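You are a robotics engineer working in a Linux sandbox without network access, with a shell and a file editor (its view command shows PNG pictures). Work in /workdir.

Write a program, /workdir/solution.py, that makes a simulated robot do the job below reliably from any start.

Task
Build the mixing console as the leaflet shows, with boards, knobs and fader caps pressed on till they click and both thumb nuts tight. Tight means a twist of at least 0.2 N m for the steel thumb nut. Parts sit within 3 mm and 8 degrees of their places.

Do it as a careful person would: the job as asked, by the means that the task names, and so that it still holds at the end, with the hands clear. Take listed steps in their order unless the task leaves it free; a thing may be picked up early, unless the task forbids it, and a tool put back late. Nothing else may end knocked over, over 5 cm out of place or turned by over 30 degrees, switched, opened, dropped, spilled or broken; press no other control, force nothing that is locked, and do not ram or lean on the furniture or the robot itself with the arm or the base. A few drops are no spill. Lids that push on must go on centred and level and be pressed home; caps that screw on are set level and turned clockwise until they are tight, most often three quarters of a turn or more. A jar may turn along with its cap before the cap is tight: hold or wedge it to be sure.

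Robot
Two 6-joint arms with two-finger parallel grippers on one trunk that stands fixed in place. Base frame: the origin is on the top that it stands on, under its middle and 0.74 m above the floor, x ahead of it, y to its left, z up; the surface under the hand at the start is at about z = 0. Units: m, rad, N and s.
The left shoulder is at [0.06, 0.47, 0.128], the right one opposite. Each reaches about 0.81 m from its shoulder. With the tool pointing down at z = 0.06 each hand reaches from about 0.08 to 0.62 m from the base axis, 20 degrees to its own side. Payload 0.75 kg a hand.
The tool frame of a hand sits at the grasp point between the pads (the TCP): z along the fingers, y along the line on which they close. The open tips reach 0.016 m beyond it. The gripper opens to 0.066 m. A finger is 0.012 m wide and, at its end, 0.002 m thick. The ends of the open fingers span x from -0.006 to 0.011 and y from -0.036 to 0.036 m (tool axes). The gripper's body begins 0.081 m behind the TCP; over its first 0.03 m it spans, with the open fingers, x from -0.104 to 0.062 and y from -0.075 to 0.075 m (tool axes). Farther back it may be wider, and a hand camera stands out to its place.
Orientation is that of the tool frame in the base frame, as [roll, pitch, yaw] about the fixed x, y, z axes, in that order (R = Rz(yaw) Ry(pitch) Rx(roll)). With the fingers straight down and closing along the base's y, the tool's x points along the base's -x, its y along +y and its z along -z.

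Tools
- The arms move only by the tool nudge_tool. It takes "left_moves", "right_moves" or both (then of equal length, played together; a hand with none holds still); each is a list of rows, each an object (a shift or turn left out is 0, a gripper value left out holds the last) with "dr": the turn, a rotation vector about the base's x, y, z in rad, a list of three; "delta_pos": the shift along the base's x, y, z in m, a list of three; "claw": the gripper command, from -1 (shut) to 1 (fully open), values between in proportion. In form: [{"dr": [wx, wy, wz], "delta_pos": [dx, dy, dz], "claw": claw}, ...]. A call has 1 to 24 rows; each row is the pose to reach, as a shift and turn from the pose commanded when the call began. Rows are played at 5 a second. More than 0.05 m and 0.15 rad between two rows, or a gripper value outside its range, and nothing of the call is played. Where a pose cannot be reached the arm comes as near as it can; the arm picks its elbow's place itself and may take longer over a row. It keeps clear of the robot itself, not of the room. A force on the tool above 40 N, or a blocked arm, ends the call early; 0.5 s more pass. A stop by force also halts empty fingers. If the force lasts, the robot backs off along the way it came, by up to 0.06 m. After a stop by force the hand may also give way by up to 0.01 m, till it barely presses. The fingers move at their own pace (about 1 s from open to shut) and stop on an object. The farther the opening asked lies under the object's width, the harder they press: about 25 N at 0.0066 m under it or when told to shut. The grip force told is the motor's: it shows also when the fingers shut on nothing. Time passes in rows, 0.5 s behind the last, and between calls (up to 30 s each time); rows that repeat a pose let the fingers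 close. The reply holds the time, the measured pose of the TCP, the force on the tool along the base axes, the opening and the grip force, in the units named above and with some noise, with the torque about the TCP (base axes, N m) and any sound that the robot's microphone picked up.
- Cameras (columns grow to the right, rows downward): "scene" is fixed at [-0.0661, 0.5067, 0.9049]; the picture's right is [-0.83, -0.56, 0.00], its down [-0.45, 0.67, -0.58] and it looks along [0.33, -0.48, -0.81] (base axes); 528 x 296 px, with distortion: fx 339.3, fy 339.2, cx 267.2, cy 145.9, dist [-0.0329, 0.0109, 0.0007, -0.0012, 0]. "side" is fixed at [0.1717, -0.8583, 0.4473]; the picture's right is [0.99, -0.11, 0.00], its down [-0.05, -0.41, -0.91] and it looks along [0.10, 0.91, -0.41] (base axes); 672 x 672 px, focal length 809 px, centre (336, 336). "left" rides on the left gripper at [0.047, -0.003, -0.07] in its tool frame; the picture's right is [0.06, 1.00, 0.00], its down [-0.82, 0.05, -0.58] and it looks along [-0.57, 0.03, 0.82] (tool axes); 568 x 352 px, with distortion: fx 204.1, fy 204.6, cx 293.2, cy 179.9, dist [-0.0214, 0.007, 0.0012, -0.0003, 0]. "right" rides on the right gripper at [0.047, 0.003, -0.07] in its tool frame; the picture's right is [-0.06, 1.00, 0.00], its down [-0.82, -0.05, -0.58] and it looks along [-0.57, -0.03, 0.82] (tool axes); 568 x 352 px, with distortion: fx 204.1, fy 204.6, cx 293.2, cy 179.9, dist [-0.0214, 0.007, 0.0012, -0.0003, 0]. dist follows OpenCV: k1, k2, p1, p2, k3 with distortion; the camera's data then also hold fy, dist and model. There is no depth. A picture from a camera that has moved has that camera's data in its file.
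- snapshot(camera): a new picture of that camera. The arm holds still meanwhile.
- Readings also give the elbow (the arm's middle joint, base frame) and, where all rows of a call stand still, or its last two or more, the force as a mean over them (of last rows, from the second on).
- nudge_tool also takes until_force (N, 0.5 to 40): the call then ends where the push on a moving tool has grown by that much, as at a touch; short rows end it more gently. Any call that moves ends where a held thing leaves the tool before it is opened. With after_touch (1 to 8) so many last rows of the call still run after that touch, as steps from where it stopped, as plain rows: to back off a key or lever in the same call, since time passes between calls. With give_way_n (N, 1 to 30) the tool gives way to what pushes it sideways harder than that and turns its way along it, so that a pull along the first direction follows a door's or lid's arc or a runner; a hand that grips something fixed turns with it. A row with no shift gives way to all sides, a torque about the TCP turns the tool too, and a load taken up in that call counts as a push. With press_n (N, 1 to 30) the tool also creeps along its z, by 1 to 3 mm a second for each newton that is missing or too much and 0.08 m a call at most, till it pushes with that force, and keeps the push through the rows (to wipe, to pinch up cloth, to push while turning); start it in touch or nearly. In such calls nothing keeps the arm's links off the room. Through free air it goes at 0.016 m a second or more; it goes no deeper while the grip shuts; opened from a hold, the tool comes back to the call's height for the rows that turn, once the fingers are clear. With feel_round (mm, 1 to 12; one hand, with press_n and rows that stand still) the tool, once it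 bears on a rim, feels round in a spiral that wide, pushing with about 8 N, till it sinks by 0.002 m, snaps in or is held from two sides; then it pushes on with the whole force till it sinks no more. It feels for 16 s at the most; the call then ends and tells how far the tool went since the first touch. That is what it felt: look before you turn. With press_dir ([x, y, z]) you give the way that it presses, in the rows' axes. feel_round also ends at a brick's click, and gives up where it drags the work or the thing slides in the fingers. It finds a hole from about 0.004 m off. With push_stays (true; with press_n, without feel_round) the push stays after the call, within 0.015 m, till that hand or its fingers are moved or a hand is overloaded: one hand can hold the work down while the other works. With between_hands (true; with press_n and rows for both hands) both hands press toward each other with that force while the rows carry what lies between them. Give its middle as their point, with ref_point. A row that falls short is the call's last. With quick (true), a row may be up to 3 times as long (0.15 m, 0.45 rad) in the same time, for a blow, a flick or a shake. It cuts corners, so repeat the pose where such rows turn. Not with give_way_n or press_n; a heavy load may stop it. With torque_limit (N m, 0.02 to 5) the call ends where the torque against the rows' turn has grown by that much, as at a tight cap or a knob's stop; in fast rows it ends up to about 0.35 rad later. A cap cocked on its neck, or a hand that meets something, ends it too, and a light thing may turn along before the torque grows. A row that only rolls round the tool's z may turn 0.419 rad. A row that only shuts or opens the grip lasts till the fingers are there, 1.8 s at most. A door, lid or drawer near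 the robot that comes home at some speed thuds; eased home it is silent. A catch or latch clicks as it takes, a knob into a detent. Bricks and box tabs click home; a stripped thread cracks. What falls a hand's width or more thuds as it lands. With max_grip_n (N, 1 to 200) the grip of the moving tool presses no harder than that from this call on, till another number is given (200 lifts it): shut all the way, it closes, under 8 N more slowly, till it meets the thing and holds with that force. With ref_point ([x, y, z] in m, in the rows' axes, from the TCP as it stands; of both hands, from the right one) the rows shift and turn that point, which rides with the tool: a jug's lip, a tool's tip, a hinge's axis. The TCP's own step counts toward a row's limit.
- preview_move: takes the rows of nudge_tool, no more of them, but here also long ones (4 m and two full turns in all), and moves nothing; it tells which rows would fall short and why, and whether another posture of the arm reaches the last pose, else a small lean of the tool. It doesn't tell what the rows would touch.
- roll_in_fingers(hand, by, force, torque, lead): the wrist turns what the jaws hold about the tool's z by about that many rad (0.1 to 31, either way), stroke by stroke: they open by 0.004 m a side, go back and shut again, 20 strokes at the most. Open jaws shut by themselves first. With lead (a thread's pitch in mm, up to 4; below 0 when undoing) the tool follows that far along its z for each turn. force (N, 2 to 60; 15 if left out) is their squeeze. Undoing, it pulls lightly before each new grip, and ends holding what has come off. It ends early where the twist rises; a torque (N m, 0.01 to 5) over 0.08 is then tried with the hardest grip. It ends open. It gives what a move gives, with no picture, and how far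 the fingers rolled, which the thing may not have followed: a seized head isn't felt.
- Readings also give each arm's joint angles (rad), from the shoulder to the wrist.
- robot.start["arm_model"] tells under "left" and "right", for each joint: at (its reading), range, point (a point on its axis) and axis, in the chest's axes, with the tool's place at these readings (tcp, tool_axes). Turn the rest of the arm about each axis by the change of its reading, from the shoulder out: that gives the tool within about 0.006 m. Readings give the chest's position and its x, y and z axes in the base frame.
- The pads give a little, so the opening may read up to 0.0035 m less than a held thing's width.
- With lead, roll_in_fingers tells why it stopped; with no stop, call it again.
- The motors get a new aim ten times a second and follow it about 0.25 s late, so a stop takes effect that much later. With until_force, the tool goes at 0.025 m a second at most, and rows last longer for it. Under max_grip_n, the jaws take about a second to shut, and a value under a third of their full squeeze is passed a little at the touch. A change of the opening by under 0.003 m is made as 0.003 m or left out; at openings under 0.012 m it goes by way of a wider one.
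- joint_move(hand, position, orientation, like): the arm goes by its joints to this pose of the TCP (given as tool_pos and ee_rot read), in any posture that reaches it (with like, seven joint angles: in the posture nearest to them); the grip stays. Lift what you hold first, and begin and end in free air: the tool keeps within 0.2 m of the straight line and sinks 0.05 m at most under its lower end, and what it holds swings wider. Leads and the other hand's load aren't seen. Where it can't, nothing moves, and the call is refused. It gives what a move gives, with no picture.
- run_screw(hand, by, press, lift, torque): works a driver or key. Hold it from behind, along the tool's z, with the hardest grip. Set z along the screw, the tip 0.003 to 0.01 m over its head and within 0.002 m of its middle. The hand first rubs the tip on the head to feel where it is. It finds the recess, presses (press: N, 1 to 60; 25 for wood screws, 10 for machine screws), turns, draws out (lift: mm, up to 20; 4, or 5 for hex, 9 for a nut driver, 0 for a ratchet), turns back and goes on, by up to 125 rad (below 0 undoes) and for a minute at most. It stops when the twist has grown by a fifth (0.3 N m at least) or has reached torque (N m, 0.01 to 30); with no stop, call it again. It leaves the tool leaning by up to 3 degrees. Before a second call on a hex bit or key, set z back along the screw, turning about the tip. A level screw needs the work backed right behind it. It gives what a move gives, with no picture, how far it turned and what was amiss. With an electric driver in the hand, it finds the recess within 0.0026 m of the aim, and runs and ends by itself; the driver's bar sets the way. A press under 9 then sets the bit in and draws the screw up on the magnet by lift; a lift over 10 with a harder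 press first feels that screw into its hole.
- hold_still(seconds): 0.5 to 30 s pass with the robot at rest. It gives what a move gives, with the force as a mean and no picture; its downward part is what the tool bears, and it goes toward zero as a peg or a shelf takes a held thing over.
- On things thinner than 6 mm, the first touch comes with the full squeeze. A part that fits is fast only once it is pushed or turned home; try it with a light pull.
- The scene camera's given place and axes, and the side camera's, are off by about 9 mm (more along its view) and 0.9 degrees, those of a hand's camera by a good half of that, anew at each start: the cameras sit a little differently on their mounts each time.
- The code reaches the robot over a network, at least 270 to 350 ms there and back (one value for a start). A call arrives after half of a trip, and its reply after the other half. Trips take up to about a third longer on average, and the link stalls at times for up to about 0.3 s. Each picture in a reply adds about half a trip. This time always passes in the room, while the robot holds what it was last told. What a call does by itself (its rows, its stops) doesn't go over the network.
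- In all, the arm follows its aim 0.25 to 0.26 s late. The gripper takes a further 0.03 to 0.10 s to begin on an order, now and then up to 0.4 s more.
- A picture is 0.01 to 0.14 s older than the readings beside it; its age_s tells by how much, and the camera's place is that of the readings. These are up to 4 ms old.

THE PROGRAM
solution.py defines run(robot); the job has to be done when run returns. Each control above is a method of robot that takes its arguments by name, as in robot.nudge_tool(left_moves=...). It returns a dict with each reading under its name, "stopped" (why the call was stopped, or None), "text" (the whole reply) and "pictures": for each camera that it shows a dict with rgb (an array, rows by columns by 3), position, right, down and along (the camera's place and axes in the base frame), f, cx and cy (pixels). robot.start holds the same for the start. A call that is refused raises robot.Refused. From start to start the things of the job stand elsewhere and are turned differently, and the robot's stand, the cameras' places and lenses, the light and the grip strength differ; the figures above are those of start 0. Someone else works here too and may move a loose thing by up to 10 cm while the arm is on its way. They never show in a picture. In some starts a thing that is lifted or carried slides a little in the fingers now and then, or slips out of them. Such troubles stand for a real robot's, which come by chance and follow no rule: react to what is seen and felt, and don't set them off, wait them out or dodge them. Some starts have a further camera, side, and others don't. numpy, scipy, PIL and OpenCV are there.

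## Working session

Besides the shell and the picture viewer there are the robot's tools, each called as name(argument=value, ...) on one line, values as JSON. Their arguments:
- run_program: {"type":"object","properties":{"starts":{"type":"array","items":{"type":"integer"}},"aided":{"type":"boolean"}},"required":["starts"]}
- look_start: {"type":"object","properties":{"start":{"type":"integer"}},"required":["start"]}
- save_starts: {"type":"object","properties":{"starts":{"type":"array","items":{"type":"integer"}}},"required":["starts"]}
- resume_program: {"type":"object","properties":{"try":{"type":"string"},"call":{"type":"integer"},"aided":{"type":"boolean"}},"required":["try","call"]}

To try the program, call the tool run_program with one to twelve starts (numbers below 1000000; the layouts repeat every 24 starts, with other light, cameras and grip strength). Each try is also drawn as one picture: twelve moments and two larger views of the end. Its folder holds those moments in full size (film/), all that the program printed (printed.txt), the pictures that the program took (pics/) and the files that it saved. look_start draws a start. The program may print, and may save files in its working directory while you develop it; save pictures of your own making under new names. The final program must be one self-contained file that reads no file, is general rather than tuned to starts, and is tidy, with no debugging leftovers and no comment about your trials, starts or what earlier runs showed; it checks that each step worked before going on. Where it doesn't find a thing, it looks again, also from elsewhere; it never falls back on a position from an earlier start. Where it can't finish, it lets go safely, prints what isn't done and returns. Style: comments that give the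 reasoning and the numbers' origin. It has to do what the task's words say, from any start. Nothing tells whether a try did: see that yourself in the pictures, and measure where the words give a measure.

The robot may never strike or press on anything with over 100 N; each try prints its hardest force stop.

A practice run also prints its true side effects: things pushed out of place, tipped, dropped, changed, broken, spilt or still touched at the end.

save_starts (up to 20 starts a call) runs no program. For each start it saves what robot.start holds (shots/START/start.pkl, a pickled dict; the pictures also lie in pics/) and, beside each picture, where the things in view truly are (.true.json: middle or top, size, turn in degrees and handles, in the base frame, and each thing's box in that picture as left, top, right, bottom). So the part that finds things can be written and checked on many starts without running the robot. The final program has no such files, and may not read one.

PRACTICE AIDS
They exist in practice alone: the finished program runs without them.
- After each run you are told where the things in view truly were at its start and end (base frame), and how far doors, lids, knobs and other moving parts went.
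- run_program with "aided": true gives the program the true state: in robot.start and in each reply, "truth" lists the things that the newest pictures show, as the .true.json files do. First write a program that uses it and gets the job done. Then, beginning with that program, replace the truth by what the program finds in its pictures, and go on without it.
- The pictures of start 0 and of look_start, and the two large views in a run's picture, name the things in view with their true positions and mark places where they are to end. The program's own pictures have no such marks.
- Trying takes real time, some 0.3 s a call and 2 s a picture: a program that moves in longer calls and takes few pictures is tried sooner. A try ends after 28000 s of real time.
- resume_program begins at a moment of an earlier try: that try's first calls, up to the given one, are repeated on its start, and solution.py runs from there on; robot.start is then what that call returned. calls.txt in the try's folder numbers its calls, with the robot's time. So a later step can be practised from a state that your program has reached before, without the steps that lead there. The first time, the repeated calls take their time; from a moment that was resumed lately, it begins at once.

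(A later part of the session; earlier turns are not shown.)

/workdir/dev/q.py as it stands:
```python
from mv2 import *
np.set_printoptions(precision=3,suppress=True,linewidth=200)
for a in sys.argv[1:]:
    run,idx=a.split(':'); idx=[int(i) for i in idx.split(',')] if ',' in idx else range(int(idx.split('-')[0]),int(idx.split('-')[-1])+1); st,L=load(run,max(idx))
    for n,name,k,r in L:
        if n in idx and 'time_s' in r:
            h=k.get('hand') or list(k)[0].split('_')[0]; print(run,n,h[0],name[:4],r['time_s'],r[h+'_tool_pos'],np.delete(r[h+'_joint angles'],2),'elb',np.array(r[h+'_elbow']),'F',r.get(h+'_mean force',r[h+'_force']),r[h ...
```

run_program(starts=[2,23,7,9], aided=true)

```text
start 2: the program ran to its end; ended at 1307 s after 674 calls; force stops 0; side effects: none; picture: runs/017_start2/film.png
truly, at the start (base frame, m): console case middle [0.24, 0.031, 0.024], turned -97.0 degrees; needle meter middle [0.353, -0.343, 0.011], turned -75.0 degrees; faceplate middle [0.244, 0.364, 0.014], turned -93.0 degrees; red channel board middle [0.254, -0.221, 0.016], turned -91.0 degrees; yellow channel board middle [0.201, -0.153, 0.016], turned -87.0 degrees; green channel board middle [0.25, -0.273, 0.016], turned -90.0 degrees; blue channel board middle [0.236, -0.372, 0.016], turned -63.0 degrees; steel thumb nut middle [0.383, -0.085, 0.007], turned -90.0 degrees; steel thumb nut middle [0.386, -0.267, 0.007], turned -89.0 degrees; red fader cap middle [0.344, -0.195, 0.007], turned -98.0 degrees; console knob middle [0.397, 0.24, 0.009], turned -81.0 degrees; yellow fader cap middle [0.391, -0.228, 0.007], turned -104.0 degrees; console knob middle [0.481, 0.28, 0.009], turned -69.0 degrees; green fader cap middle [0.34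, -0.141, 0.007], turned -126.0 degrees; console knob middle [0.352, 0.207, 0.009], turned -75.0 degrees; blue fader cap middle [0.339, -0.266, 0.007], turned -113.0 degrees
truly, at the end (base frame, m): console case middle [0.24, 0.031, 0.024], turned -97.0 degrees; needle meter middle [0.298, 0.025, 0.017], turned -97.0 degrees; faceplate middle [0.239, 0.032, 0.042], turned -97.0 degrees; red channel board middle [0.229, 0.093, 0.028], turned -97.0 degrees; yellow channel board middle [0.225, 0.053, 0.028], turned -97.0 degrees; green channel board middle [0.22, 0.013, 0.028], turned -97.0 degrees; blue channel board middle [0.215, -0.027, 0.028], turned -97.0 degrees; steel thumb nut middle [0.171, -0.062, 0.037], turned -81.0 degrees; steel thumb nut middle [0.309, 0.123, 0.037], turned -100.0 degrees; red fader cap middle [0.207, 0.095, 0.039], turned -97.0 degrees; console knob middle [0.256, 0.049, 0.041], turned -127.0 degrees; yellow fader cap middle [0.203, 0.055, 0.039], turned -97.0 degrees; console knob middle [0.252, 0.009, 0.041], turned -105.0 degrees; green fader cap middle [0.198, 0.016, 0.039], turned -97.0 degrees; console knob middle [0.261, 0.089, 0.041], turned -108.0 degrees; blue fader cap middle [0.193, -0.024, 0.039], turned -97.0 degrees
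The console is built.

start 23: the program ran to its end; ended at 697 s after 349 calls; force stops 2, the hardest at 66 N; side effects: mx plate is still touched; picture: runs/017_start23/film.png
truly, at the start (base frame, m): console case middle [0.218, 0.017, 0.024], turned 96.0 degrees; needle meter middle [0.007, 0.243, 0.011], turned 67.0 degrees; faceplate middle [0.217, -0.297, 0.014], turned 94.0 degrees; red channel board middle [0.208, 0.264, 0.016], turned 98.0 degrees; yellow channel board middle [0.205, 0.198, 0.016], turned 86.0 degrees; green channel board middle [0.201, 0.324, 0.016], turned 87.0 degrees; blue channel board middle [0.234, 0.416, 0.016], turned 85.0 degrees; steel thumb nut middle [0.012, 0.135, 0.007], turned 62.0 degrees; steel thumb nut middle [-0.053, 0.237, 0.007], turned 67.0 degrees; red fader cap middle [0.066, 0.182, 0.007], turned 85.0 degrees; console knob middle [-0.018, -0.107, 0.009], turned 71.0 degrees; yellow fader cap middle [0.072, 0.339, 0.007], turned 96.0 degrees; console knob middle [0.065, -0.323, 0.009], turned 82.0 degrees; green fader cap middle [0.063, 0.22, 0.007], turned 112.0 degrees; console knob middle [0.055, -0.152, 0.009], turned 67.0 degrees; blue fader cap middle [0.065, 0.272, 0.007], turned 65.0 degrees
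truly, at the end (base frame, m): console case middle [0.169, 0.223, 0.024], turned 72.0 degrees; needle meter middle [0.114, 0.24, 0.017], turned 72.0 degrees; faceplate middle [0.211, 0.059, 0.077], turned 100.0 degrees; red channel board middle [0.168, 0.16, 0.028], turned 72.0 degrees; yellow channel board middle [0.18, 0.198, 0.028], turned 72.0 degrees; green channel board middle [0.192, 0.236, 0.028], turned 72.0 degrees; blue channel board middle [0.204, 0.274, 0.028], turned 72.0 degrees; steel thumb nut middle [0.012, 0.135, 0.007], turned 62.0 degrees; steel thumb nut middle [-0.053, 0.237, 0.007], turned 67.0 degrees; red fader cap middle [0.058, 0.188, 0.007], turned 85.0 degrees; console knob middle [-0.018, -0.107, 0.009], turned 71.0 degrees; yellow fader cap middle [0.072, 0.339, 0.007], turned 96.0 degrees; console knob middle [0.065, -0.323, 0.009], turned 82.0 degrees; green fader cap middle [0.063, 0.22, 0.007], turned 112.0 degrees; console knob middle [0.055, -0.152, 0.009], turned 67.0 degrees; blue fader cap middle [0.065, 0.272, 0.007], turned 65.0 degrees
Setback: the right arm stopped: stopped in row 5 (right hand): the force on the tool passed its limit at 66 N (the readings are from after the stop); the commanded pose is now the measured one.
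Setback: the right arm stopped: stopped in row 5 (right hand): the force on the tool passed its limit at 56 N (the readings are from after the stop); the commanded pose is now the measured one.
Setback: the right arm stopped: stopped in row 7 (right hand): the held thing left the tool; the commanded pose is now the measured one.

start 7: the program ran to its end; ended at 327 s after 155 calls; force stops 3, the hardest at 76 N; side effects: none; picture: runs/017_start7/film.png
truly, at the start (base frame, m): console case middle [0.27, -0.005, 0.024], turned -87.0 degrees; needle meter middle [0.466, -0.386, 0.011], turned -113.0 degrees; faceplate middle [0.246, 0.305, 0.014], turned -104.0 degrees; red channel board middle [0.116, -0.179, 0.016], turned -87.0 degrees; yellow channel board middle [0.251, -0.239, 0.016], turned -103.0 degrees; green channel board middle [0.186, -0.32, 0.016], turned -87.0 degrees; blue channel board middle [0.238, -0.432, 0.016], turned -100.0 degrees; steel thumb nut middle [0.393, -0.194, 0.007], turned -82.0 degrees; steel thumb nut middle [0.393, -0.312, 0.007], turned -107.0 degrees; red fader cap middle [0.385, -0.252, 0.007], turned -77.0 degrees; console knob middle [0.462, 0.135, 0.009], turned -98.0 degrees; yellow fader cap middle [0.31, -0.332, 0.007], turned -96.0 degrees; console knob middle [0.465, 0.293, 0.009], turned -102.0 degrees; green fader cap middle [0.343, -0.188, 0.007], turned -103.0 degrees; console knob middle [0.399, 0.223, 0.009], turned -126.0 degrees; blue fader cap middle [0.277, -0.172, 0.007], turned -65.0 degrees
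truly, at the end (base frame, m): console case middle [0.27, -0.005, 0.024], turned -87.0 degrees; needle meter middle [0.466, -0.386, 0.011], turned -113.0 degrees; faceplate middle [0.246, 0.305, 0.014], turned -104.0 degrees; red channel board middle [0.116, -0.179, 0.016], turned -87.0 degrees; yellow channel board middle [0.251, -0.239, 0.016], turned -103.0 degrees; green channel board middle [0.186, -0.32, 0.016], turned -87.0 degrees; blue channel board middle [0.238, -0.432, 0.016], turned -100.0 degrees; steel thumb nut middle [0.393, -0.194, 0.007], turned -82.0 degrees; steel thumb nut middle [0.393, -0.312, 0.007], turned -107.0 degrees; red fader cap middle [0.385, -0.252, 0.007], turned -77.0 degrees; console knob middle [0.462, 0.135, 0.009], turned -98.0 degrees; yellow fader cap middle [0.31, -0.332, 0.007], turned -96.0 degrees; console knob middle [0.465, 0.293, 0.009], turned -102.0 degrees; green fader cap middle [0.343, -0.188, 0.007], turned -103.0 degrees; console knob middle [0.399, 0.223, 0.009], turned -126.0 degrees; blue fader cap middle [0.277, -0.172, 0.007], turned -65.0 degrees
Setback: the left arm stopped: stopped in row 5 (left hand): the force on the tool passed its limit at 73 N (the readings are from after the stop); the commanded pose is now the measured one.
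Setback: the left arm stopped: stopped in row 4 (left hand): the force on the tool passed its limit at 40 N (the readings are from after the stop); the commanded pose is now the measured one.
Setback: the left arm stopped: stopped in row 5 (left hand): the force on the tool passed its limit at 76 N (the readings are from after the stop); the commanded pose is now the measured one.

start 9: the program ran to its end; ended at 1642 s after 842 calls; force stops 0; side effects: none; picture: runs/017_start9/film.png
truly, at the start (base frame, m): console case middle [0.299, 0.042, 0.024], turned -90.0 degrees; needle meter middle [0.405, -0.349, 0.011], turned -63.0 degrees; faceplate middle [0.255, 0.344, 0.014], turned -108.0 degrees; red channel board middle [0.239, -0.199, 0.016], turned -90.0 degrees; yellow channel board middle [0.244, -0.14, 0.016], turned -87.0 degrees; green channel board middle [0.228, -0.273, 0.016], turned -95.0 degrees; blue channel board middle [0.284, -0.375, 0.016], turned -70.0 degrees; steel thumb nut middle [0.387, -0.139, 0.007], turned -98.0 degrees; steel thumb nut middle [0.39, -0.223, 0.007], turned -112.0 degrees; red fader cap middle [0.342, -0.191, 0.007], turned -76.0 degrees; console knob middle [0.399, 0.238, 0.009], turned -105.0 degrees; yellow fader cap middle [0.323, -0.296, 0.007], turned -105.0 degrees; green fader cap middle [0.345, -0.148, 0.007], turned -98.0 degrees; console knob middle [0.444, 0.312, 0.009], turned -89.0 degrees; blue fader cap middle [0.339, -0.226, 0.007], turned -88.0 degrees; console knob middle [0.464, 0.351, 0.009], turned -111.0 degrees
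truly, at the end (base frame, m): console case middle [0.296, 0.042, 0.024], turned -89.0 degrees; needle meter middle [0.355, 0.043, 0.017], turned -89.0 degrees; faceplate middle [0.296, 0.041, 0.042], turned -89.0 degrees; red channel board middle [0.277, 0.101, 0.028], turned -89.0 degrees; yellow channel board middle [0.278, 0.061, 0.028], turned -89.0 degrees; green channel board middle [0.278, 0.021, 0.028], turned -89.0 degrees; blue channel board middle [0.279, -0.019, 0.028], turned -89.0 degrees; steel thumb nut middle [0.24, -0.059, 0.037], turned -112.0 degrees; steel thumb nut middle [0.352, 0.143, 0.037], turned -71.0 degrees; red fader cap middle [0.255, 0.101, 0.039], turned -89.0 degrees; console knob middle [0.309, 0.102, 0.041], turned -112.0 degrees; yellow fader cap middle [0.256, 0.061, 0.039], turned -89.0 degrees; console knob middle [0.31, 0.022, 0.041], turned -99.0 degrees; green fader cap middle [0.256, 0.021, 0.039], turned -89.0 degrees; console knob middle [0.31, 0.062, 0.041], turned -124.0 degrees; blue fader cap middle [0.257, -0.019, 0.039], turned -89.0 degrees
The console is built.
```

```bash
cd /workdir; W=130 ./nt 17.7 0 110 'SEARCH|SETBACK|found (knob|leaf)' | sed "s/'//g" | cut -c1-110; W=170 ./nt 17.23 0 400 'SETBACK|SEAT |PUT|SLID|GONE'| cut -c1-120
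```

```text
12 SEARCH [47.3 0. 0.] 0.37 True [leaflet]
15 SEARCH [47. -25. 0.] 0.27 True [plate, red board, yellow board, green board, blue board, meter]
18 SEARCH [34. -25. 0.] 0.27 True [plate, red board, yellow board, green board, blue board, red cap]
20 SEARCH [21. -25. 0.] 0.27 True [plate, red board, yellow board, green board, blue board, knob]
22 SEARCH [8. -25. 0.] 0.27 True [plate, red board, yellow board, blue board, yellow cap, knob]
24 SEARCH [-5. -25. 0.] 0.27 True [plate, red board, yellow board, blue board, yellow cap, knob]
26 SEARCH [47. 25. 0.] 0.27 True [plate, yellow board, blue board, yellow cap, knob, knob]
29 CHECK found knob est [459.4 240.5 8.5] true-est [5.6 52.5 0.5] yaw -9.35 -102.0 tilt 0.0 0
29 CHECK found knob est [466.4 296.8 8.5] true-est [-1.4 -3.8 0.5] yaw 18.2 -102.0 tilt 0.0 0
29 SEARCH [34. 25. 0.] 0.27 True [plate, yellow board, blue board, yellow cap, knob, knob]
31 CHECK found knob est [401.5 227.3 8.5] true-est [-2.5 -4.3 0.5] yaw -5.09 -126.0 tilt 0.0 0
31 SEARCH [21. 25. 0.] 0.27 True [plate, yellow board, blue board, yellow cap, knob]
33 SEARCH [8. 25. 0.] 0.27 True [yellow board, blue board, yellow cap, knob]
35 SEARCH [-5. 25. 0.] 0.27 True [yellow board, blue board, yellow cap, knob]
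37 SEARCH [51.5 -37.5 0.] 0.27 True [yellow board, blue board, yellow cap, knob]
40 SEARCH [38.5 -37.5 0.] 0.27 True [yellow board, blue board, yellow cap, knob]
42 SEARCH [25.5 -37.5 0.] 0.27 True [yellow board, blue board, yellow cap, knob]
44 SEARCH [12.5 -37.5 0.] 0.27 True [yellow board, knob]
46 SEARCH [-0.5 -37.5 0.] 0.27 True [yellow board, knob]
48 SEARCH [51.5 37.5 0.] 0.27 True [yellow board, blue board, knob]
51 SEARCH [38.5 37.5 0.] 0.27 True [yellow board, blue board, knob]
53 SEARCH [25.5 37.5 0.] 0.27 True [yellow board, blue board, knob]
55 SEARCH [12.5 37.5 0.] 0.27 True [yellow board, blue board, knob]
57 SEARCH [-0.5 37.5 0.] 0.27 True [yellow board, blue board, knob]
58 SETBACK the left arm stopped: stopped in row 5 (left hand): the force on the tool passed its limit at 73 N 
61 SETBACK the left arm stopped: stopped in row 4 (left hand): the force on the tool passed its limit at 40 N 
73 SEARCH [47. -25. 0.] 0.27 True [yellow board, blue board, knob]
76 SEARCH [34. -25. 0.] 0.27 True [yellow board, blue board, knob]
80 SEARCH [21. -25. 0.] 0.27 True [yellow board, blue board, knob]
82 SEARCH [8. -25. 0.] 0.27 True [yellow board, blue board, knob]
84 SEARCH [-5. -25. 0.] 0.27 True [yellow board, blue board, knob]
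86 SEARCH [47. 25. 0.] 0.27 True [yellow board, blue board, knob]
89 SEARCH [34. 25. 0.] 0.27 True [yellow board, blue board, knob]
91 SEARCH [21. 25. 0.] 0.27 True [yellow board, blue board, knob]
93 SEARCH [8. 25. 0.] 0.27 True [yellow board, blue board, knob]
95 SEARCH [-5. 25. 0.] 0.27 True [yellow board, blue board, knob]
97 SEARCH [51.5 -37.5 0.] 0.27 True [yellow board, blue board, knob]
100 SEARCH [38.5 -37.5 0.] 0.27 True [yellow board, blue board, knob]
102 SEARCH [25.5 -37.5 0.] 0.27 True [yellow board, blue board, knob]
104 SEARCH [12.5 -37.5 0.] 0.27 True [knob]
106 SEARCH [-0.5 -37.5 0.] 0.27 True [knob]
108 SEARCH [51.5 37.5 0.] 0.27 True [blue board, knob]
55 SETBACK the right arm stopped: stopped in row 5 (right hand): the force on the tool passed its limit at 66 N (the rea
100 SETBACK the right arm stopped: stopped in row 5 (right hand): the force on the tool passed its limit at 56 N (the re
142 SEAT meter
206 SEAT red board
236 SEAT yellow board
265 SEAT green board
290 SEAT blue board
321 SEAT faceplate
330 SETBACK the right arm stopped: stopped in row 7 (right hand): the held thing left the tool; the commanded pose is no
349 SLID plate 0.18 0.96 2713.73 [-22.2 0.2 2.2 -0.1 -5.1 -3.2]
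349 SETBACK the console isn't where it was
```

```bash
cd /workdir; W=260 ./nt 17.7 15 48 'GONE|look|cands' | sed 's/ board/B/g; s/ cap/C/g'; W=200 ./nt 17.23 321 349 'PLAN|look|inhand|CHECK|shut|route'; cd dev; python3 q.py 17.7:56-61 17.23:53-55 17.23:329-331 | cut -c1-150
```

```text
15 look leaflet 0.76/100 5.8;
15 cands leaflet 0.74/0.76/100 [48.5 -7.1]; leaflet 0.52/0.20/75 [50.4 -5.4]; leaflet 0.41/0.00/0 [75.4 39.3]; leaflet 0.38/0.00/0 [45.4 63.8]; leaflet 0.37/0.05/59 [74.6 33.7];
18 look meter 0.76/88 4.0;
18 cands plate 0.47/0.07/300 [52.3 -30.8]; plate 0.39/0.15/371 [51.5 -31.]; plate 0.34/0.07/203 [75. -31.8]; meter 0.66/0.76/88 [47.2 -37.9]; meter 0.57/0.52/90 [47.3 -38.7]; meter 0.49/0.25/107 [45.6 -31.4]; nut 0.62/0.45/40 [44.5 -30.8]; nut 0.60/0.38/26 [63
20 look case 0.85/406 3.3; meter 1.00/22 0.9; redC 1.00/25 1.9; yellowC 0.73/26 3.4; greenC 0.91/32 4.1; blueC 1.00/30 0.7; nut 0.89/30 7.0; nut 0.87/31 11.6;
20 cands plate 0.40/0.03/242 [50.8 -41.1]; plate 0.39/0.11/228 [48.8 -28.3]; plate 0.31/0.09/357 [29.9 -22.9]; redC 0.77/1.00/25 [38.8 -24.8]; yellowC 0.60/0.41/32 [31.8 -32.6]; yellowC 0.57/0.47/30 [29.8 -23.4]; yellowC 0.57/0.73/26 [29.9 -25.2]; 
22 GONE yellowC
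22 look case 0.89/468 0.9; redC 0.94/17 0.3; yellowC 0.23/26 0.8; greenC 0.95/19 0.5; blueC 0.92/12 0.3; nut 0.74/26 0.5; nut 0.77/22 0.6; greenB 0.94/207 14.1;
22 cands plate 0.46/0.19/144 [48.7 -28.7]; plate 0.36/0.14/344 [17.2 -28.1]; plate 0.33/0.13/147 [46.5 -34.6]; plate 0.31/0.06/319 [28.1 -18.5]; redB 0.42/0.24/223 [18.1 -17.6]; greenB 0.61/0.94/207 [20.2 -31.5]; greenB 0.50/0.45/208 [20. -31.6]
24 look greenB 0.93/157 1.1; redC 1.00/22 0.3; greenC 1.00/24 0.4; blueC 1.00/26 0.3; nut 0.78/30 0.5; nut 0.81/31 0.5;
24 cands plate 0.45/0.04/292 [27.8 -15.6]; plate 0.41/0.15/189 [43.1 -26.9]; yellowB 0.50/0.58/168 [25. -23.4]; yellowC 0.69/0.42/24 [30.6 -32.5]; yellowC 0.60/0.48/25 [28.7 -25.4]; yellowC 0.51/0.35/23 [29.5 -23.9]; yellowC 0.65/0.48/27 [31.7
26 look redB 0.94/72 3.2;
26 cands redB 0.60/0.94/72 [11.2 -17.9];
29 look knob 0.95/38 7.1; knob 1.00/25 2.6;
29 cands plate 0.56/0.01/322 [54.2 13.]; plate 0.42/0.03/187 [75.2 36.5]; knob 0.75/0.95/38 [45.8 24.1]; knob 0.59/1.00/25 [46.6 29.6]; knob 0.59/1.00/25 [46.6 29.6];
31 look case 0.93/365 2.1; knob 1.00/12 1.5; knob 0.94/14 0.5; knob 1.00/16 1.5;
31 cands plate 0.46/0.08/332 [31.3 32.]; plate 0.45/0.08/296 [28.9 15.]; plate 0.41/0.03/293 [47.4 18.]; plate 0.44/0.08/358 [28.4 31.]; knob 0.77/1.00/16 [40. 22.8];
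33 look case 0.93/578 1.5; knob 1.00/10 0.1; knob 1.00/13 0.1; plate 1.00/434 2.5;
33 cands plate 0.53/0.37/401 [24.6 30.8]; plate 0.49/1.00/434 [25.1 30.7]; plate 0.40/0.05/325 [26.9 15.1];
35 look plate 1.00/400 0.7; knob 1.00/17 0.3;
35 cands knob 0.65/0.30/19 [44.6 10.1]; knob 0.53/0.26/17 [44.3 8.9]; knob 0.49/0.20/30 [3.1 -0.1];
37 look plate 1.00/165 1.7;
40 look meter 0.87/90 1.1;
40 cands knob 0.53/0.63/20 [56.1 -23.];
42 look meter 0.95/56 0.6; redC 1.00/24 0.6; greenC 1.00/31 0.8; nut 1.00/30 0.7; nut 0.83/38 0.5;
42 cands yellowC 0.66/0.09/11 [31.7 -32.9];
44 look greenB 0.82/135 0.6; meter 1.00/39 0.7; blueC 1.00/28 0.2; nut 0.81/26 0.1; blueB 0.93/189 1.5; yellowC 1.00/16 2.2;
44 cands blueB 0.57/0.53/198 [22. -42.6]; blueB 0.83/0.93/189 [24. -42.7]; blueB 0.40/0.19/170 [30.1 -44.1]; yellowC 0.73/1.00/16 [31.2 -33.]; yellowC 0.66/0.38/26 [20.9 -24.]; yellowC 0.62/0.38/16 [29.6 -25.3]; yellowC 0.56/0.18/33 
46 look redB 0.94/142 2.2; greenB 0.85/85 2.2; blueB 0.82/127 1.3; yellowC 0.90/10 0.3;
48 GONE blueB
48 look blueB 0.31/86 3.3;
321 look case 0.88/1092 0.3; blue board 0.93/265 0.1;
321 CHECK seated blue board est [227.6 78.8 28.] true-est [1.4 0.2 0.] yaw 96.37 96.0 tilt 0.04 0
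321 PLAN plate 0.04 right open 24.5 grip 0.0 margin 0.39 0.64 None
324 look plate 1.00/391 0.3;
326 look plate 0.92/427 0.6;
329 shut 11.5
329 CHECK shut plate est [216.1 -297. 13.5] true-est [0.9 1. 0.5] yaw 94.46 94.0 tilt 0.0 0
333 look case 0.87/682 0.6;
335 look
337 CHECK found plate est [215.5 -297.9 13.5] true-est [1.5 -0.1 0.5] yaw 94.78 95.0 tilt 0.0 0
337 look knob 1.00/26 0.2; knob 0.97/25 0.3; knob 0.89/23 0.2; plate 0.99/373 0.8;
337 PLAN plate 0.04 right open 24.5 grip 0.0 margin 0.39 0.64 None
339 look plate 1.00/390 0.5;
341 look plate 0.94/434 0.3;
344 shut 11.5
344 CHECK shut plate est [215.5 -298. 13.5] true-est [1.5 1. 0.5] yaw 94.71 95.0 tilt 0.0 0
346 look plate 0.99/368 3.3;
346 inhand plate [1.4 -0.4 0.2 0.8 0.1 1.] [0.1 -0.4 3.3] 11.5
346 CHECK held plate est [214.5 -298.7 39.7] true-est [1.5 0.7 -0.7] yaw 94.75 95.0 tilt 1.72 2
349 look case 0.00/137 0.0; plate 0.96/332 6.0;
349 inhand plate [1.6 -22.6 -2.1 6. 0.1 2.5] [-5.1 -0.2 3.1] 11.9
349 CHECK held plate est [209.2 58.9 76.8] true-est [1.8 0.1 0.2] yaw 99.65 100.0 tilt 22.37 22
17.7 56 l nudg 128.1 [0.1267, 0.4656, 0.2281] [ 0.026 -0.918  2.257  0.014  1.918  0.106] elb [-0.142  0.475  0.357] F [1.1, -1.0, 1.4] 0.0659 None
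17.7 58 l nudg 130.7 [0.1152, 0.5172, 0.2289] [-0.766 -0.948  2.258  0.023  1.873 -0.78 ] elb [-0.091  0.325  0.351] F [-2.7, -0.8, -1.5] 0.0659 stopp
17.7 61 l nudg 133.4 [0.1286, 0.5173, 0.23] [-0.642 -0.892  2.239  0.016  1.861 -0.597] elb [-0.097  0.352  0.363] F [6.5, -6.0, 1.6] 0.0659 stopped i
17.23 53 r nudg 130.7 [0.1378, -0.467, 0.2113] [ 0.009 -0.927  2.314  0.012  1.82  -0.005] elb [-0.144 -0.472  0.356] F [0.1, 1.3, 0.2] 0.0661 None
17.23 55 r nudg 133.9 [0.1238, -0.5229, 0.2133] [-0.724 -0.939  2.311  0.014  1.792 -0.806] elb [-0.095 -0.333  0.353] F [0.1, 1.4, 0.2] 0.0661 stoppe
17.23 329 r nudg 658.1 [0.2333, -0.3969, 0.0339] [ 0.396 -0.318  2.609  0.003  0.853  0.305] elb [ 0.026 -0.484  0.432] F [-0.98, -0.37, -1.0] 0.0115 
17.23 330 r nudg 660.6 [0.2337, -0.3964, 0.0637] [ 0.398 -0.403  2.552  0.003  0.991  0.307] elb [ 0.002 -0.494  0.427] F [1.0, -0.3, 0.2] 0.0 stopped
17.23 331 r nudg 662.9 [0.2326, -0.3974, 0.1181] [ 0.393 -0.51   2.424  0.005  1.23   0.304] elb [-0.027 -0.506  0.419] F [-0.2, -0.3, -1.9] 0.0 None
```

```bash
cd /workdir; wc -l src/*.py dev/dbg.py; cat mk; cat src/l_work.py
```

```text
   102 src/a_geom.py
   119 src/b_shape.py
    88 src/c_parts.py
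   220 src/d_view.py
    45 src/e_fingers.py
    38 src/f_arm.py
   123 src/g_belief.py
   254 src/h_motion.py
   134 src/i_spot.py
   187 src/j_sight.py
   178 src/k_plan.py
   173 src/l_work.py
   252 src/m_job.py
    76 dev/dbg.py
  1989 total
#!/bin/bash
# dev build; optional JSON config
cd /workdir; (echo 'import os; os.environ["OMP_NUM_THREADS"] = os.environ["OPENBLAS_NUM_THREADS"] = "1"'; cat src/[a-y]_*.py dev/dbg.py) > solution.py; echo "${1:-{\}}" > cfg.json; python3 -m py_compile solution.py


# ---------------------------------------------------------------------------
# Looking round, picking up and putting down. One arm works at a time.
# ---------------------------------------------------------------------------

# Spots that cover the table within the arms' reach: a picture from 0.27 m
# shows a strip 0.17 m deep and 0.6 m wide.
SPOTS = np.array([[x, y, 0] for y in (-0.25, 0.25) for x in (0.47, 0.34, 0.21, 0.08, -0.05)])
HIGH_VIEW = 0.37  # from there the whole case shows, and the fingers clear the leaflet


class Worker:
    def __init__(self, robot):
        self.link, belief = Link(robot), Belief()
        self.arms = [Arm(self.link, belief, hand) for hand in HANDS]
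        self.sight = Sight(self.link, belief)
        self.parts, self.parked = self.sight.parts, set()
        self.case, self.leaflet, self.plate = self.parts[:3]

    def planner(self, part=None):
        return Planner(self.arms, self.parts, part)

    # Getting about

    def fly(self, arm, goal, opening):
        start = overhead(arm, arm.tool.pose)
        if start[2, 3] > arm.tool.pose[2, 3] + 8 * MM:
            arm.move(start, 0.02)
        for stop in self.planner(arm.held).route(arm, start, overhead(arm, goal)):
            arm.move(stop, opening=None if arm.held else opening)

    def park(self, arm):
        if arm not in self.parked:
            self.fly(arm, tool_at(arm.shoulder * [1, 0.8, 0] + [0.2, 0, 0.23]), FULL_OPENING)
            self.parked.add(arm)

    def travel(self, arm, goal, opening=FULL_OPENING):
        """Takes the other arm out of the way, and this one to above a pose."""
        for other in self.arms:
            if other is not arm:
                self.park(other)
        self.parked.discard(arm)
        self.fly(arm, goal, opening)

    # Looking round

    def search(self, wanted, near=None, height=0.27, only=None):
        """Looks from spot after spot, each round from other places, till the wanted things are found."""
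        for wider, farther, higher in ((1, 0, 0), (1.5, 0.045, 0.02), (0.4, 0.09, 0.05)):
            spots = SPOTS * [1, wider, 1] + [farther, 0, 0]
            if near is not None:
                close = near * [1, 1, 0] + np.outer((farther / 2, 0.11, -0.11), [1, 0, 0])
                spots = np.vstack([close, spots[np.argsort(norm(spots - near))]])
            for spot in spots:
                if all(part.found for part in wanted):
                    return True
                arm = min(self.arms, key=lambda arm: norm(arm.shoulder - spot))
                tool = self.planner().viewpoint(arm, spot, height + higher)
                note("SEARCH", spot * 100, height, tool is not None, [p.name for p in wanted if not p.found][:6])  #DEV
                if tool is not None:
                    self.travel(arm, tool)
                    self.sight.take_stock(arm, self.sight.snap(arm), only)
        return all(part.found for part in wanted)

    def survey(self):
        for arm in self.arms:
            self.sight.take_stock(arm, self.sight.snap(arm, calibrate=True), [self.case])
        # Till the leaflet is found the hands stay higher than it is, or over the case.
        if not self.search([self.case], np.array([0.3, 0, 0]), HIGH_VIEW, [self.case]):
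            raise Setback("the case wasn't found")
        # Seen with the hand turned two ways, the case tells each arm's errors.
        for arm in sorted(self.arms, key=lambda arm: norm(arm.tool.pose[:3, 3] - self.case.place)):
            side = np.sign(arm.shoulder[1])
            for yaw, opening in ((0, 0.04), (-1.2 * side, FULL_OPENING)):
                self.travel(arm, tool_at(self.case.place + [0.02, 0.07 * side, 0.14], yaw), opening)
                self.sight.take_stock(arm, self.sight.snap(arm, calibrate=True), [self.case])
        self.search([self.leaflet], apply(self.case.pose, [0.01, 0.2, 0]), HIGH_VIEW, [self.case, self.leaflet])
        self.search(self.parts[2:])

    def inspect(self, arm, part):
        """Checks from above that a loose part is still there, and how it and its neighbours lie."""
        view = self.sight.snap(arm)
        self.sight.take_stock(arm, view)
        if not part.found:
            raise Setback(f"the {part.name} is no longer there")
        self.sight.check_way_round(arm, view, part)

    # Handling

    def plan_for(self, part, ends):
        """A plan to take a part to one of the ends, or else to a stop on the table: then that too."""
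        planner = self.planner(part)
        plan, stop = planner.carry(part.pose, ends), None
        if plan.cost > 1.5:
            first, place = planner.relay(part.pose, ends)
            if first.cost + 1 < plan.cost:
                plan, stop = first, place
        if plan.arm is None:
            raise Setback(f"no arm can take the {part.name} to its place")
        note("PLAN", part.name, plan.cost, plan.arm.hand, "open", plan.opening * 1e3, "grip", plan.grip.cost, "margin", plan.arm.margin(part.pose @ plan.grip.frame), plan.arm.margin((ends[plan.end] if stop is None else stop) @ plan.grip.frame), None if stop is None else stop[:2, 3] * 1e3)  #DEV
        return plan, stop

    def go_over(self, part, ends):
        """Brings a hand over a part, planning anew as long as the part isn't as it was thought to lie."""
        for _ in range(4):
            plan, stop = self.plan_for(part, ends)
            before = part.pose
            self.travel(plan.arm, before @ plan.grip.frame)
            self.inspect(plan.arm, part)
            moved = step_between(before, part.pose)
            if norm(moved[3:]) < 0.012 and norm(moved[:3]) < 20 * DEG:
                return plan, stop
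        raise Setback(f"the {part.name} doesn't stay in one place")

    def pick(self, part, plan):
        arm, grip = plan.arm, plan.grip
        arm.move(raised(part.pose @ grip.frame, APPROACH), 0.02, plan.opening)
        if not self.sight.look(arm, [part])[part]:
            part.found = False
            raise Setback(f"the {part.name} isn't under the hand")
        arm.move(raised(part.pose @ grip.frame, 5 * MM), 0.006)
        arm.settle(part.pose @ grip.frame, UP * TIP, MM)
        arm.set_opening(0)
        note("  shut", arm.opening * 1e3); check(part, "shut")  #DEV
        if not -4 * MM < arm.opening - grip.width < 2 * MM:  # the pads give a little
            arm.set_opening(plan.opening)
            raise Setback(f"the fingers didn't get the {part.name}")
        part.hang_on(arm.tool)
        arm.held, part.grip, part.source = part, grip, part.pose
        # The pads centre it as they shut. Later it can only slide and pivot between them.
        pads = inverse(part.frame) @ pose(UP * TIP)
        part.loosen(carried(spread([6, 4, 2] if part is self.plate else [1, 1.5, 2], [0.5, 1, 0.4]), pads))
        part.leeway = carried(spread([3 if part is self.plate else 0.7, 5, 0.7], [1, 0.2, 3]), pads)
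        arm.move(raised(arm.tool.pose, APPROACH), 0.008)
        seen = self.sight.look(arm, [part])[part]
        self.check_hold(arm)
        if seen is False:
            raise Setback(f"the {part.name} isn't in the fingers as it should be")

    def check_hold(self, arm):
        part = arm.held
        note("  inhand", part.kind, twist_of(part.frame @ part.grip.frame) * U, part.last, arm.opening * 1e3); check(part, "held")  #DEV
        if arm.opening < 0.5 * part.grip.width:
            raise Setback(f"the {part.name} has left the fingers")

    def release(self, arm):
        """Lets go without any push left, and rises straight up."""
        arm.bear(0, UP * TIP)
        arm.held = None
        arm.set_opening(arm.opening + 9 * MM)
        arm.move(arm.within_reach(raised(arm.tool.pose, APPROACH)), 0.008)

    def put_down(self, arm, place):
        part = arm.held
        note("PUT DOWN", part.name, place[:2, 3] * 1e3)  #DEV
        self.travel(arm, place @ inverse(part.frame))
        self.sight.look(arm, [self.case, part])
        goal = place @ inverse(part.frame)
        arm.move(raised(goal, 0.012), 0.015)
        arm.move(raised(goal, -2.5 * MM), 0.004, free=False)  # a little beyond, to be sure of touch
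        part.lay_down(part.pose, 3, 2)
        self.release(arm)

    def recover(self):
        """Gets both hands empty after a setback."""
        for arm in self.arms:
            part = arm.held
            if part and arm.opening > 0.5 * part.grip.width:
                self.put_down(arm, part.source)
            elif part:
                part.lay_down(part.pose, 3, 2)
                arm.held, part.found = None, False
```

```bash
cd /workdir; cat src/m_job.py
```

```text
# ---------------------------------------------------------------------------
# Building the console.
# ---------------------------------------------------------------------------

# How far above its seat a part meets the frame, pins, stud, shaft or lever that guide it.
ENTRIES = {"meter": 5.7 * MM, "board": 9 * MM, "plate": 20 * MM, "nut": 12 * MM, "knob": 12 * MM, "cap": 10 * MM}
# Pushes (N) that are tried in turn till a part clicks.
PUSHES = {"board": (14, 20, 26), "knob": (16, 20, 25), "cap": (10, 15, 22)}
NUT_LEVEL = 36  # a nut drops this far down its stud before the thread takes it
PITCH = 1 * MM  # of the M6 studs
STROKE = 5.0  # rad: the last joint has 6.1
NUT_CLEAR, NUT_LIGHT = 0.036, 0.0215  # openings round the 24 mm nut: free of it, and pressing with 10 N
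TIGHT = 0.2  # N m, as asked; more is applied, since the twist is only reckoned from the motor
# Where else (mm) a part is offered when it lands on top of its guide.
PECKS = 0.8 * np.array([(0, 0), (1, 0), (-1, 0), (0, 1), (0, -1), (1, 1), (-1, -1), (1, -1), (-1, 1),
                        (2, 0), (-2, 0), (0, 2), (0, -2)])


class Seat:
    """Where a part belongs: a place (mm) in the frame of the case or of a board."""

    def __init__(self, name, kind, base, place, colour=None):
        self.name, self.kind, self.colour, self.base = name, kind, colour, base
        self.frame, self.entry = pose(np.array(place) * MM), ENTRIES[kind]
        self.part, self.fast, self.done = None, False, False

    @property
    def pose(self):
        return self.base.pose @ self.frame

    def offset(self, part):
        return twist_of(inverse(self.pose) @ part.pose)


class Builder(Worker):
    def __init__(self, robot):
        super().__init__(robot)
        case, boards = self.case, [part for part in self.parts if part.kind == "board"]
        # In the leaflet's order.
        self.seats = [Seat("meter", "meter", case, (0, METER_Y, FLOOR))]
        self.seats += [Seat(f"{colour} board", "board", case, (x, BOARD_Y, BOARD_LEVEL), colour)
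                       for colour, x in LANES.items()]
        self.seats.append(Seat("faceplate", "plate", case, (0, 0, PLATE_LEVEL)))
        self.seats += [Seat(f"{where} thumb nut", "nut", case, (*stud, NUT_LEVEL))
                       for where, stud in zip(("front", "rear"), STUDS)]
        self.seats += [Seat(f"{board.colour} board's knob", "knob", board, (0, SHAFT_Y, 20)) for board in boards]
        self.seats += [Seat(f"{board.colour} fader cap", "cap", board, (0, LEVER_Y, 20), board.colour) for board in boards]

    def fetch(self, seat):
        """Gets a part for a seat into a hand that can put it there, and returns that arm."""
        parts = [part for part in self.parts if part.loose and (part.kind, part.colour) == (seat.kind, seat.colour)]
        part = min(parts, key=lambda part: (not part.found, norm(part.place - seat.pose[:3, 3])))
        if not self.search([part], part.place):
            raise Setback(f"the {part.name} wasn't found")
        for _ in range(3):
            frames = turns_of(seat.frame, part.period)
            plan, stop = self.go_over(part, [seat.base.pose @ frame for frame in frames])
            self.pick(part, plan)
            if stop is None:
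                seat.frame = frames[plan.end]
                return plan.arm
            self.put_down(plan.arm, stop)
        raise Setback(f"the {part.name} can't be brought within reach of its place")

    def look_at_console(self, arm, part):
        seen = self.sight.look(arm, [self.case, part])
        if arm.held:
            self.check_hold(arm)
        if seen[self.case] is False:
            self.case.found = False
            raise Setback("the console isn't where it was")
        return seen[part]

    def insert(self, arm, seat):
        """Offers the held part to its guide with a light touch, at places a little apart, till it sinks."""
        part = arm.held

        def goal(height, shift=(0, 0)):
            tool = raised(seat.pose, height) @ inverse(part.frame)
            return stepped(tool, np.r_[0, 0, 0, tool[:2, :2] @ shift * MM, 0])

        if part is self.plate:
            # It hides the case, so first it is held too far across: then the case's end shows.
            across = 0.5 * (seat.pose - goal(0))[:3, 3] * [1, 1, 0]
            self.travel(arm, pose(across) @ goal(0))
            self.look_at_console(arm, part)
        self.travel(arm, goal(0))
        self.look_at_console(arm, part)
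        arm.move(goal(seat.entry + 0.012), 0.01)
        self.look_at_console(arm, part)
        for shift in PECKS:
            point = part.frame[:3, 3]
            arm.settle(goal(seat.entry + 4 * MM, shift), point, 0.35 * MM, part.shape.radius * (part.period > DEG))
            before = arm.tool.pose[:3, :2].T @ ((part.place - seat.pose[:3, 3]) * [1e3, 1e3, 0])  #DEV
            arm.creep(arm.miss(goal(seat.entry - 7 * MM, shift), point), point, free=False)
            note("  PECK", part.kind, shift, before, seat.offset(part) * U, arm.tool.pose[:3, :2].T @ ((part.place - seat.pose[:3, 3]) * [1e3, 1e3, 0]))  #DEV
            sunk = max(seat.entry - 4 * MM, seat.entry / 2)
            if seat.offset(part)[5] < sunk:
                self.look_at_console(arm, part)
                note("  sunk?", seat.offset(part) * U)  #DEV
                if seat.offset(part)[5] < sunk and tilt_of(part.pose) < 6 * DEG:
                    return
            arm.creep(np.r_[0, 0, 0, 0, 0, seat.entry + 4 * MM - seat.offset(part)[5]], point, free=False)
            self.look_at_console(arm, part)
            if tilt_of(part.pose) > 2 * DEG:
                arm.move(goal(seat.entry + 0.01), 0.005)
        raise Setback(f"the {part.name} doesn't go in")

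    def lower(self, arm, seat):
        """Slides the held part down its guide as far as it goes freely."""
        part = arm.held
        for _ in range(4):
            height = seat.offset(part)[5]
            if height < 2 * MM:
                return
            arm.move(raised(arm.tool.pose, -min(height + MM, 7 * MM)), 0.0025, free=False)
            note("  lower", seat.offset(part) * U, arm.force)  #DEV
            if seat.offset(part)[5] > height - MM:
                return

    def press(self, arm, point, forces):
        """Presses harder and harder till a click is heard."""
        for force in forces:
            if not self.link.clicks:
                arm.bear(force, point)
                note("  press", force, arm.force, arm.tool.pose[:3, 3] * 1e3, self.link.clicks)  #DEV
        return self.link.clicks > 0

    def put_in(self, seat):
        arm = self.fetch(seat)
        part, self.link.clicks = arm.held, 0
        self.insert(arm, seat)
        self.lower(arm, seat)
        # From here on the part stays in the console, whatever happens to the grip.
        seat.part, point, part.leeway, arm.held = part, part.frame[:3, 3], None, None
        part.reset(seat.frame, spread(0.3, 0.3), seat.base)
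        try:
            self.press(arm, point, PUSHES.get(part.kind, ()))
        finally:
            self.release(arm)
        seat.fast = self.link.clicks > 0 and part.kind in PUSHES
        self.check_seat(arm, seat)

    def check_seat(self, arm, seat):
        part = seat.part
        self.travel(arm, arm.tool.pose)
        part.leeway = spread([3, 3, 1], [1.5, 1.5, 4])
        seen = self.look_at_console(arm, part)
        note("SEATED", seat.name, seen, seat.fast, seat.offset(part) * U); check(part, "seated")  #DEV
        part.leeway = None
        if not seen and not seat.fast:
            part.lay_down(part.pose, 3, 2)
            seat.part, part.found = None, False
            raise Setback(f"the {part.name} isn't in its place")

    def hand_over(self, seat, tip, opening):
        """Brings the handier arm upright over a point (mm) of a seat. Returns it, and the tool's pose there."""
        planner, frames = self.planner(seat.part), [tool_at(np.array(tip) * MM, yaw * DEG) for yaw in range(0, 360, 30)]

        def cost(option):
            arm, tool = option[0], seat.pose @ option[1]
            effort = planner.effort(arm, tool, opening)
            return effort if effort == np.inf else effort + 0.05 * abs(arm.angles_for(tool)[5]) + 0.1 * (arm in self.parked)

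        arm, frame = min(itertools.product(self.arms, frames), key=cost)
        self.travel(arm, seat.pose @ frame)
        self.look_at_console(arm, seat.part)
        arm.move(raised(seat.pose @ frame, APPROACH), 0.015, opening)
        self.look_at_console(arm, seat.part)
        return arm, frame

    def press_on_top(self, seat):
        """Presses with the shut fingertips, which can't slide as a grip can."""
        tip = {"board": (0, 6, 12.6), "knob": (0, 0, 17), "cap": (0, 0, 12.5)}[seat.kind]
        arm, frame = self.hand_over(seat, tip, 0)
        self.link.clicks = 0
        arm.move(raised(seat.pose @ frame, 0.014), 0.005)
        arm.settle(raised(seat.pose @ frame, 0.008), UP * TIP, 0.7 * MM)
        arm.creep(arm.miss(seat.pose @ frame, UP * TIP), UP * TIP, free=False)
        seat.fast = self.press(arm, UP * TIP, (15, 22, 28, 33))
        arm.bear(0, UP * TIP)
        self.check_seat(arm, seat)

    def tighten(self, seat):
        """Spins a nut down with a light grip, which slips before the case can turn along; then twists it tight."""
        nut, snug = seat.part, False
        arm, frame = self.hand_over(seat, (0, 0, 5), NUT_CLEAR)
        save_state(self, "tighten")  #DEV
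        arm.move(raised(seat.pose @ frame, 5 * MM), 0.006)
        for _ in range(16):
            arm.roll(-STROKE / 2 - arm.joints.readings[5], 0.4, NUT_CLEAR)
            self.look_at_console(arm, nut)
            note("  nut", seat.offset(nut) * U); check(nut); check(self.case)  #DEV
            tip = apply(seat.pose, UP * (seat.offset(nut)[5] + 4.5 * MM))
            arm.settle(tool_at(tip, yaw_of(arm.tool.pose[:3, :3] @ DOWN)), UP * TIP, 0.4 * MM)
            before = arm.joints.readings[5]
            if snug:
                snug = arm.roll(0.5, 0.04, 0, torque_limit=1.5 * TIGHT)
                # As a check the joint's spring is wound up to that twist again: the nut has to stand it.
                arm.roll(1.8 * TIGHT / STIFFNESS[5], 0.02, None)
                seat.fast = snug and arm.twist > 1.2 * TIGHT
                if seat.fast:
                    break
            else:
                snug = arm.roll(STROKE, 0.4, NUT_LIGHT, torque_limit=0.1) or arm.twist > 0.12
            nut.frame = raised(nut.frame, (before - arm.joints.readings[5]) / (2 * np.pi) * PITCH)
            nut.loosen(spread(0, [0, 0, 0.3]))
        self.release(arm)
        self.check_seat(arm, seat)

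    def fill(self, seat):
        if not self.search([self.case], self.case.place, HIGH_VIEW):
            raise Setback("the console wasn't found")
        if seat.part is None:
            self.put_in(seat)
        if not seat.fast and seat.kind in PUSHES:
            self.press_on_top(seat)
        if not seat.fast and seat.kind == "nut":
            save_state(self, "nut on")  #DEV
            self.tighten(seat)
        self.sight.join(seat.part, self.case)
        seat.done = True

    def persist(self, step, *arguments):
        """Tries a step again after each setback, some times at most."""
        for _ in range(6):
            try:
                self.recover()
                step(*arguments)
                return True
            except Setback as setback:
                note("SETBACK", setback); save_state(self, "setback")  #DEV
                print(f"Setback: {setback}.")
        return False

    def build(self):
        if self.case.found or self.persist(self.survey):
            for seat in self.seats:
                if not seat.done: note("SEAT", seat.name); save_state(self, seat.name)  #DEV
                # The parts under the faceplate have to be in before it goes on, and it before the rest.
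                if not seat.done and not self.persist(self.fill, seat) and seat.kind in ("meter", "board", "plate"):
                    break
        for arm in self.arms:
            self.persist(self.park, arm)
        missing = [seat.name for seat in self.seats if not seat.done]
        print(f"Not done: {', '.join(missing)}." if missing else "The console is built.")


def run(robot):
    Builder(robot).build()
```

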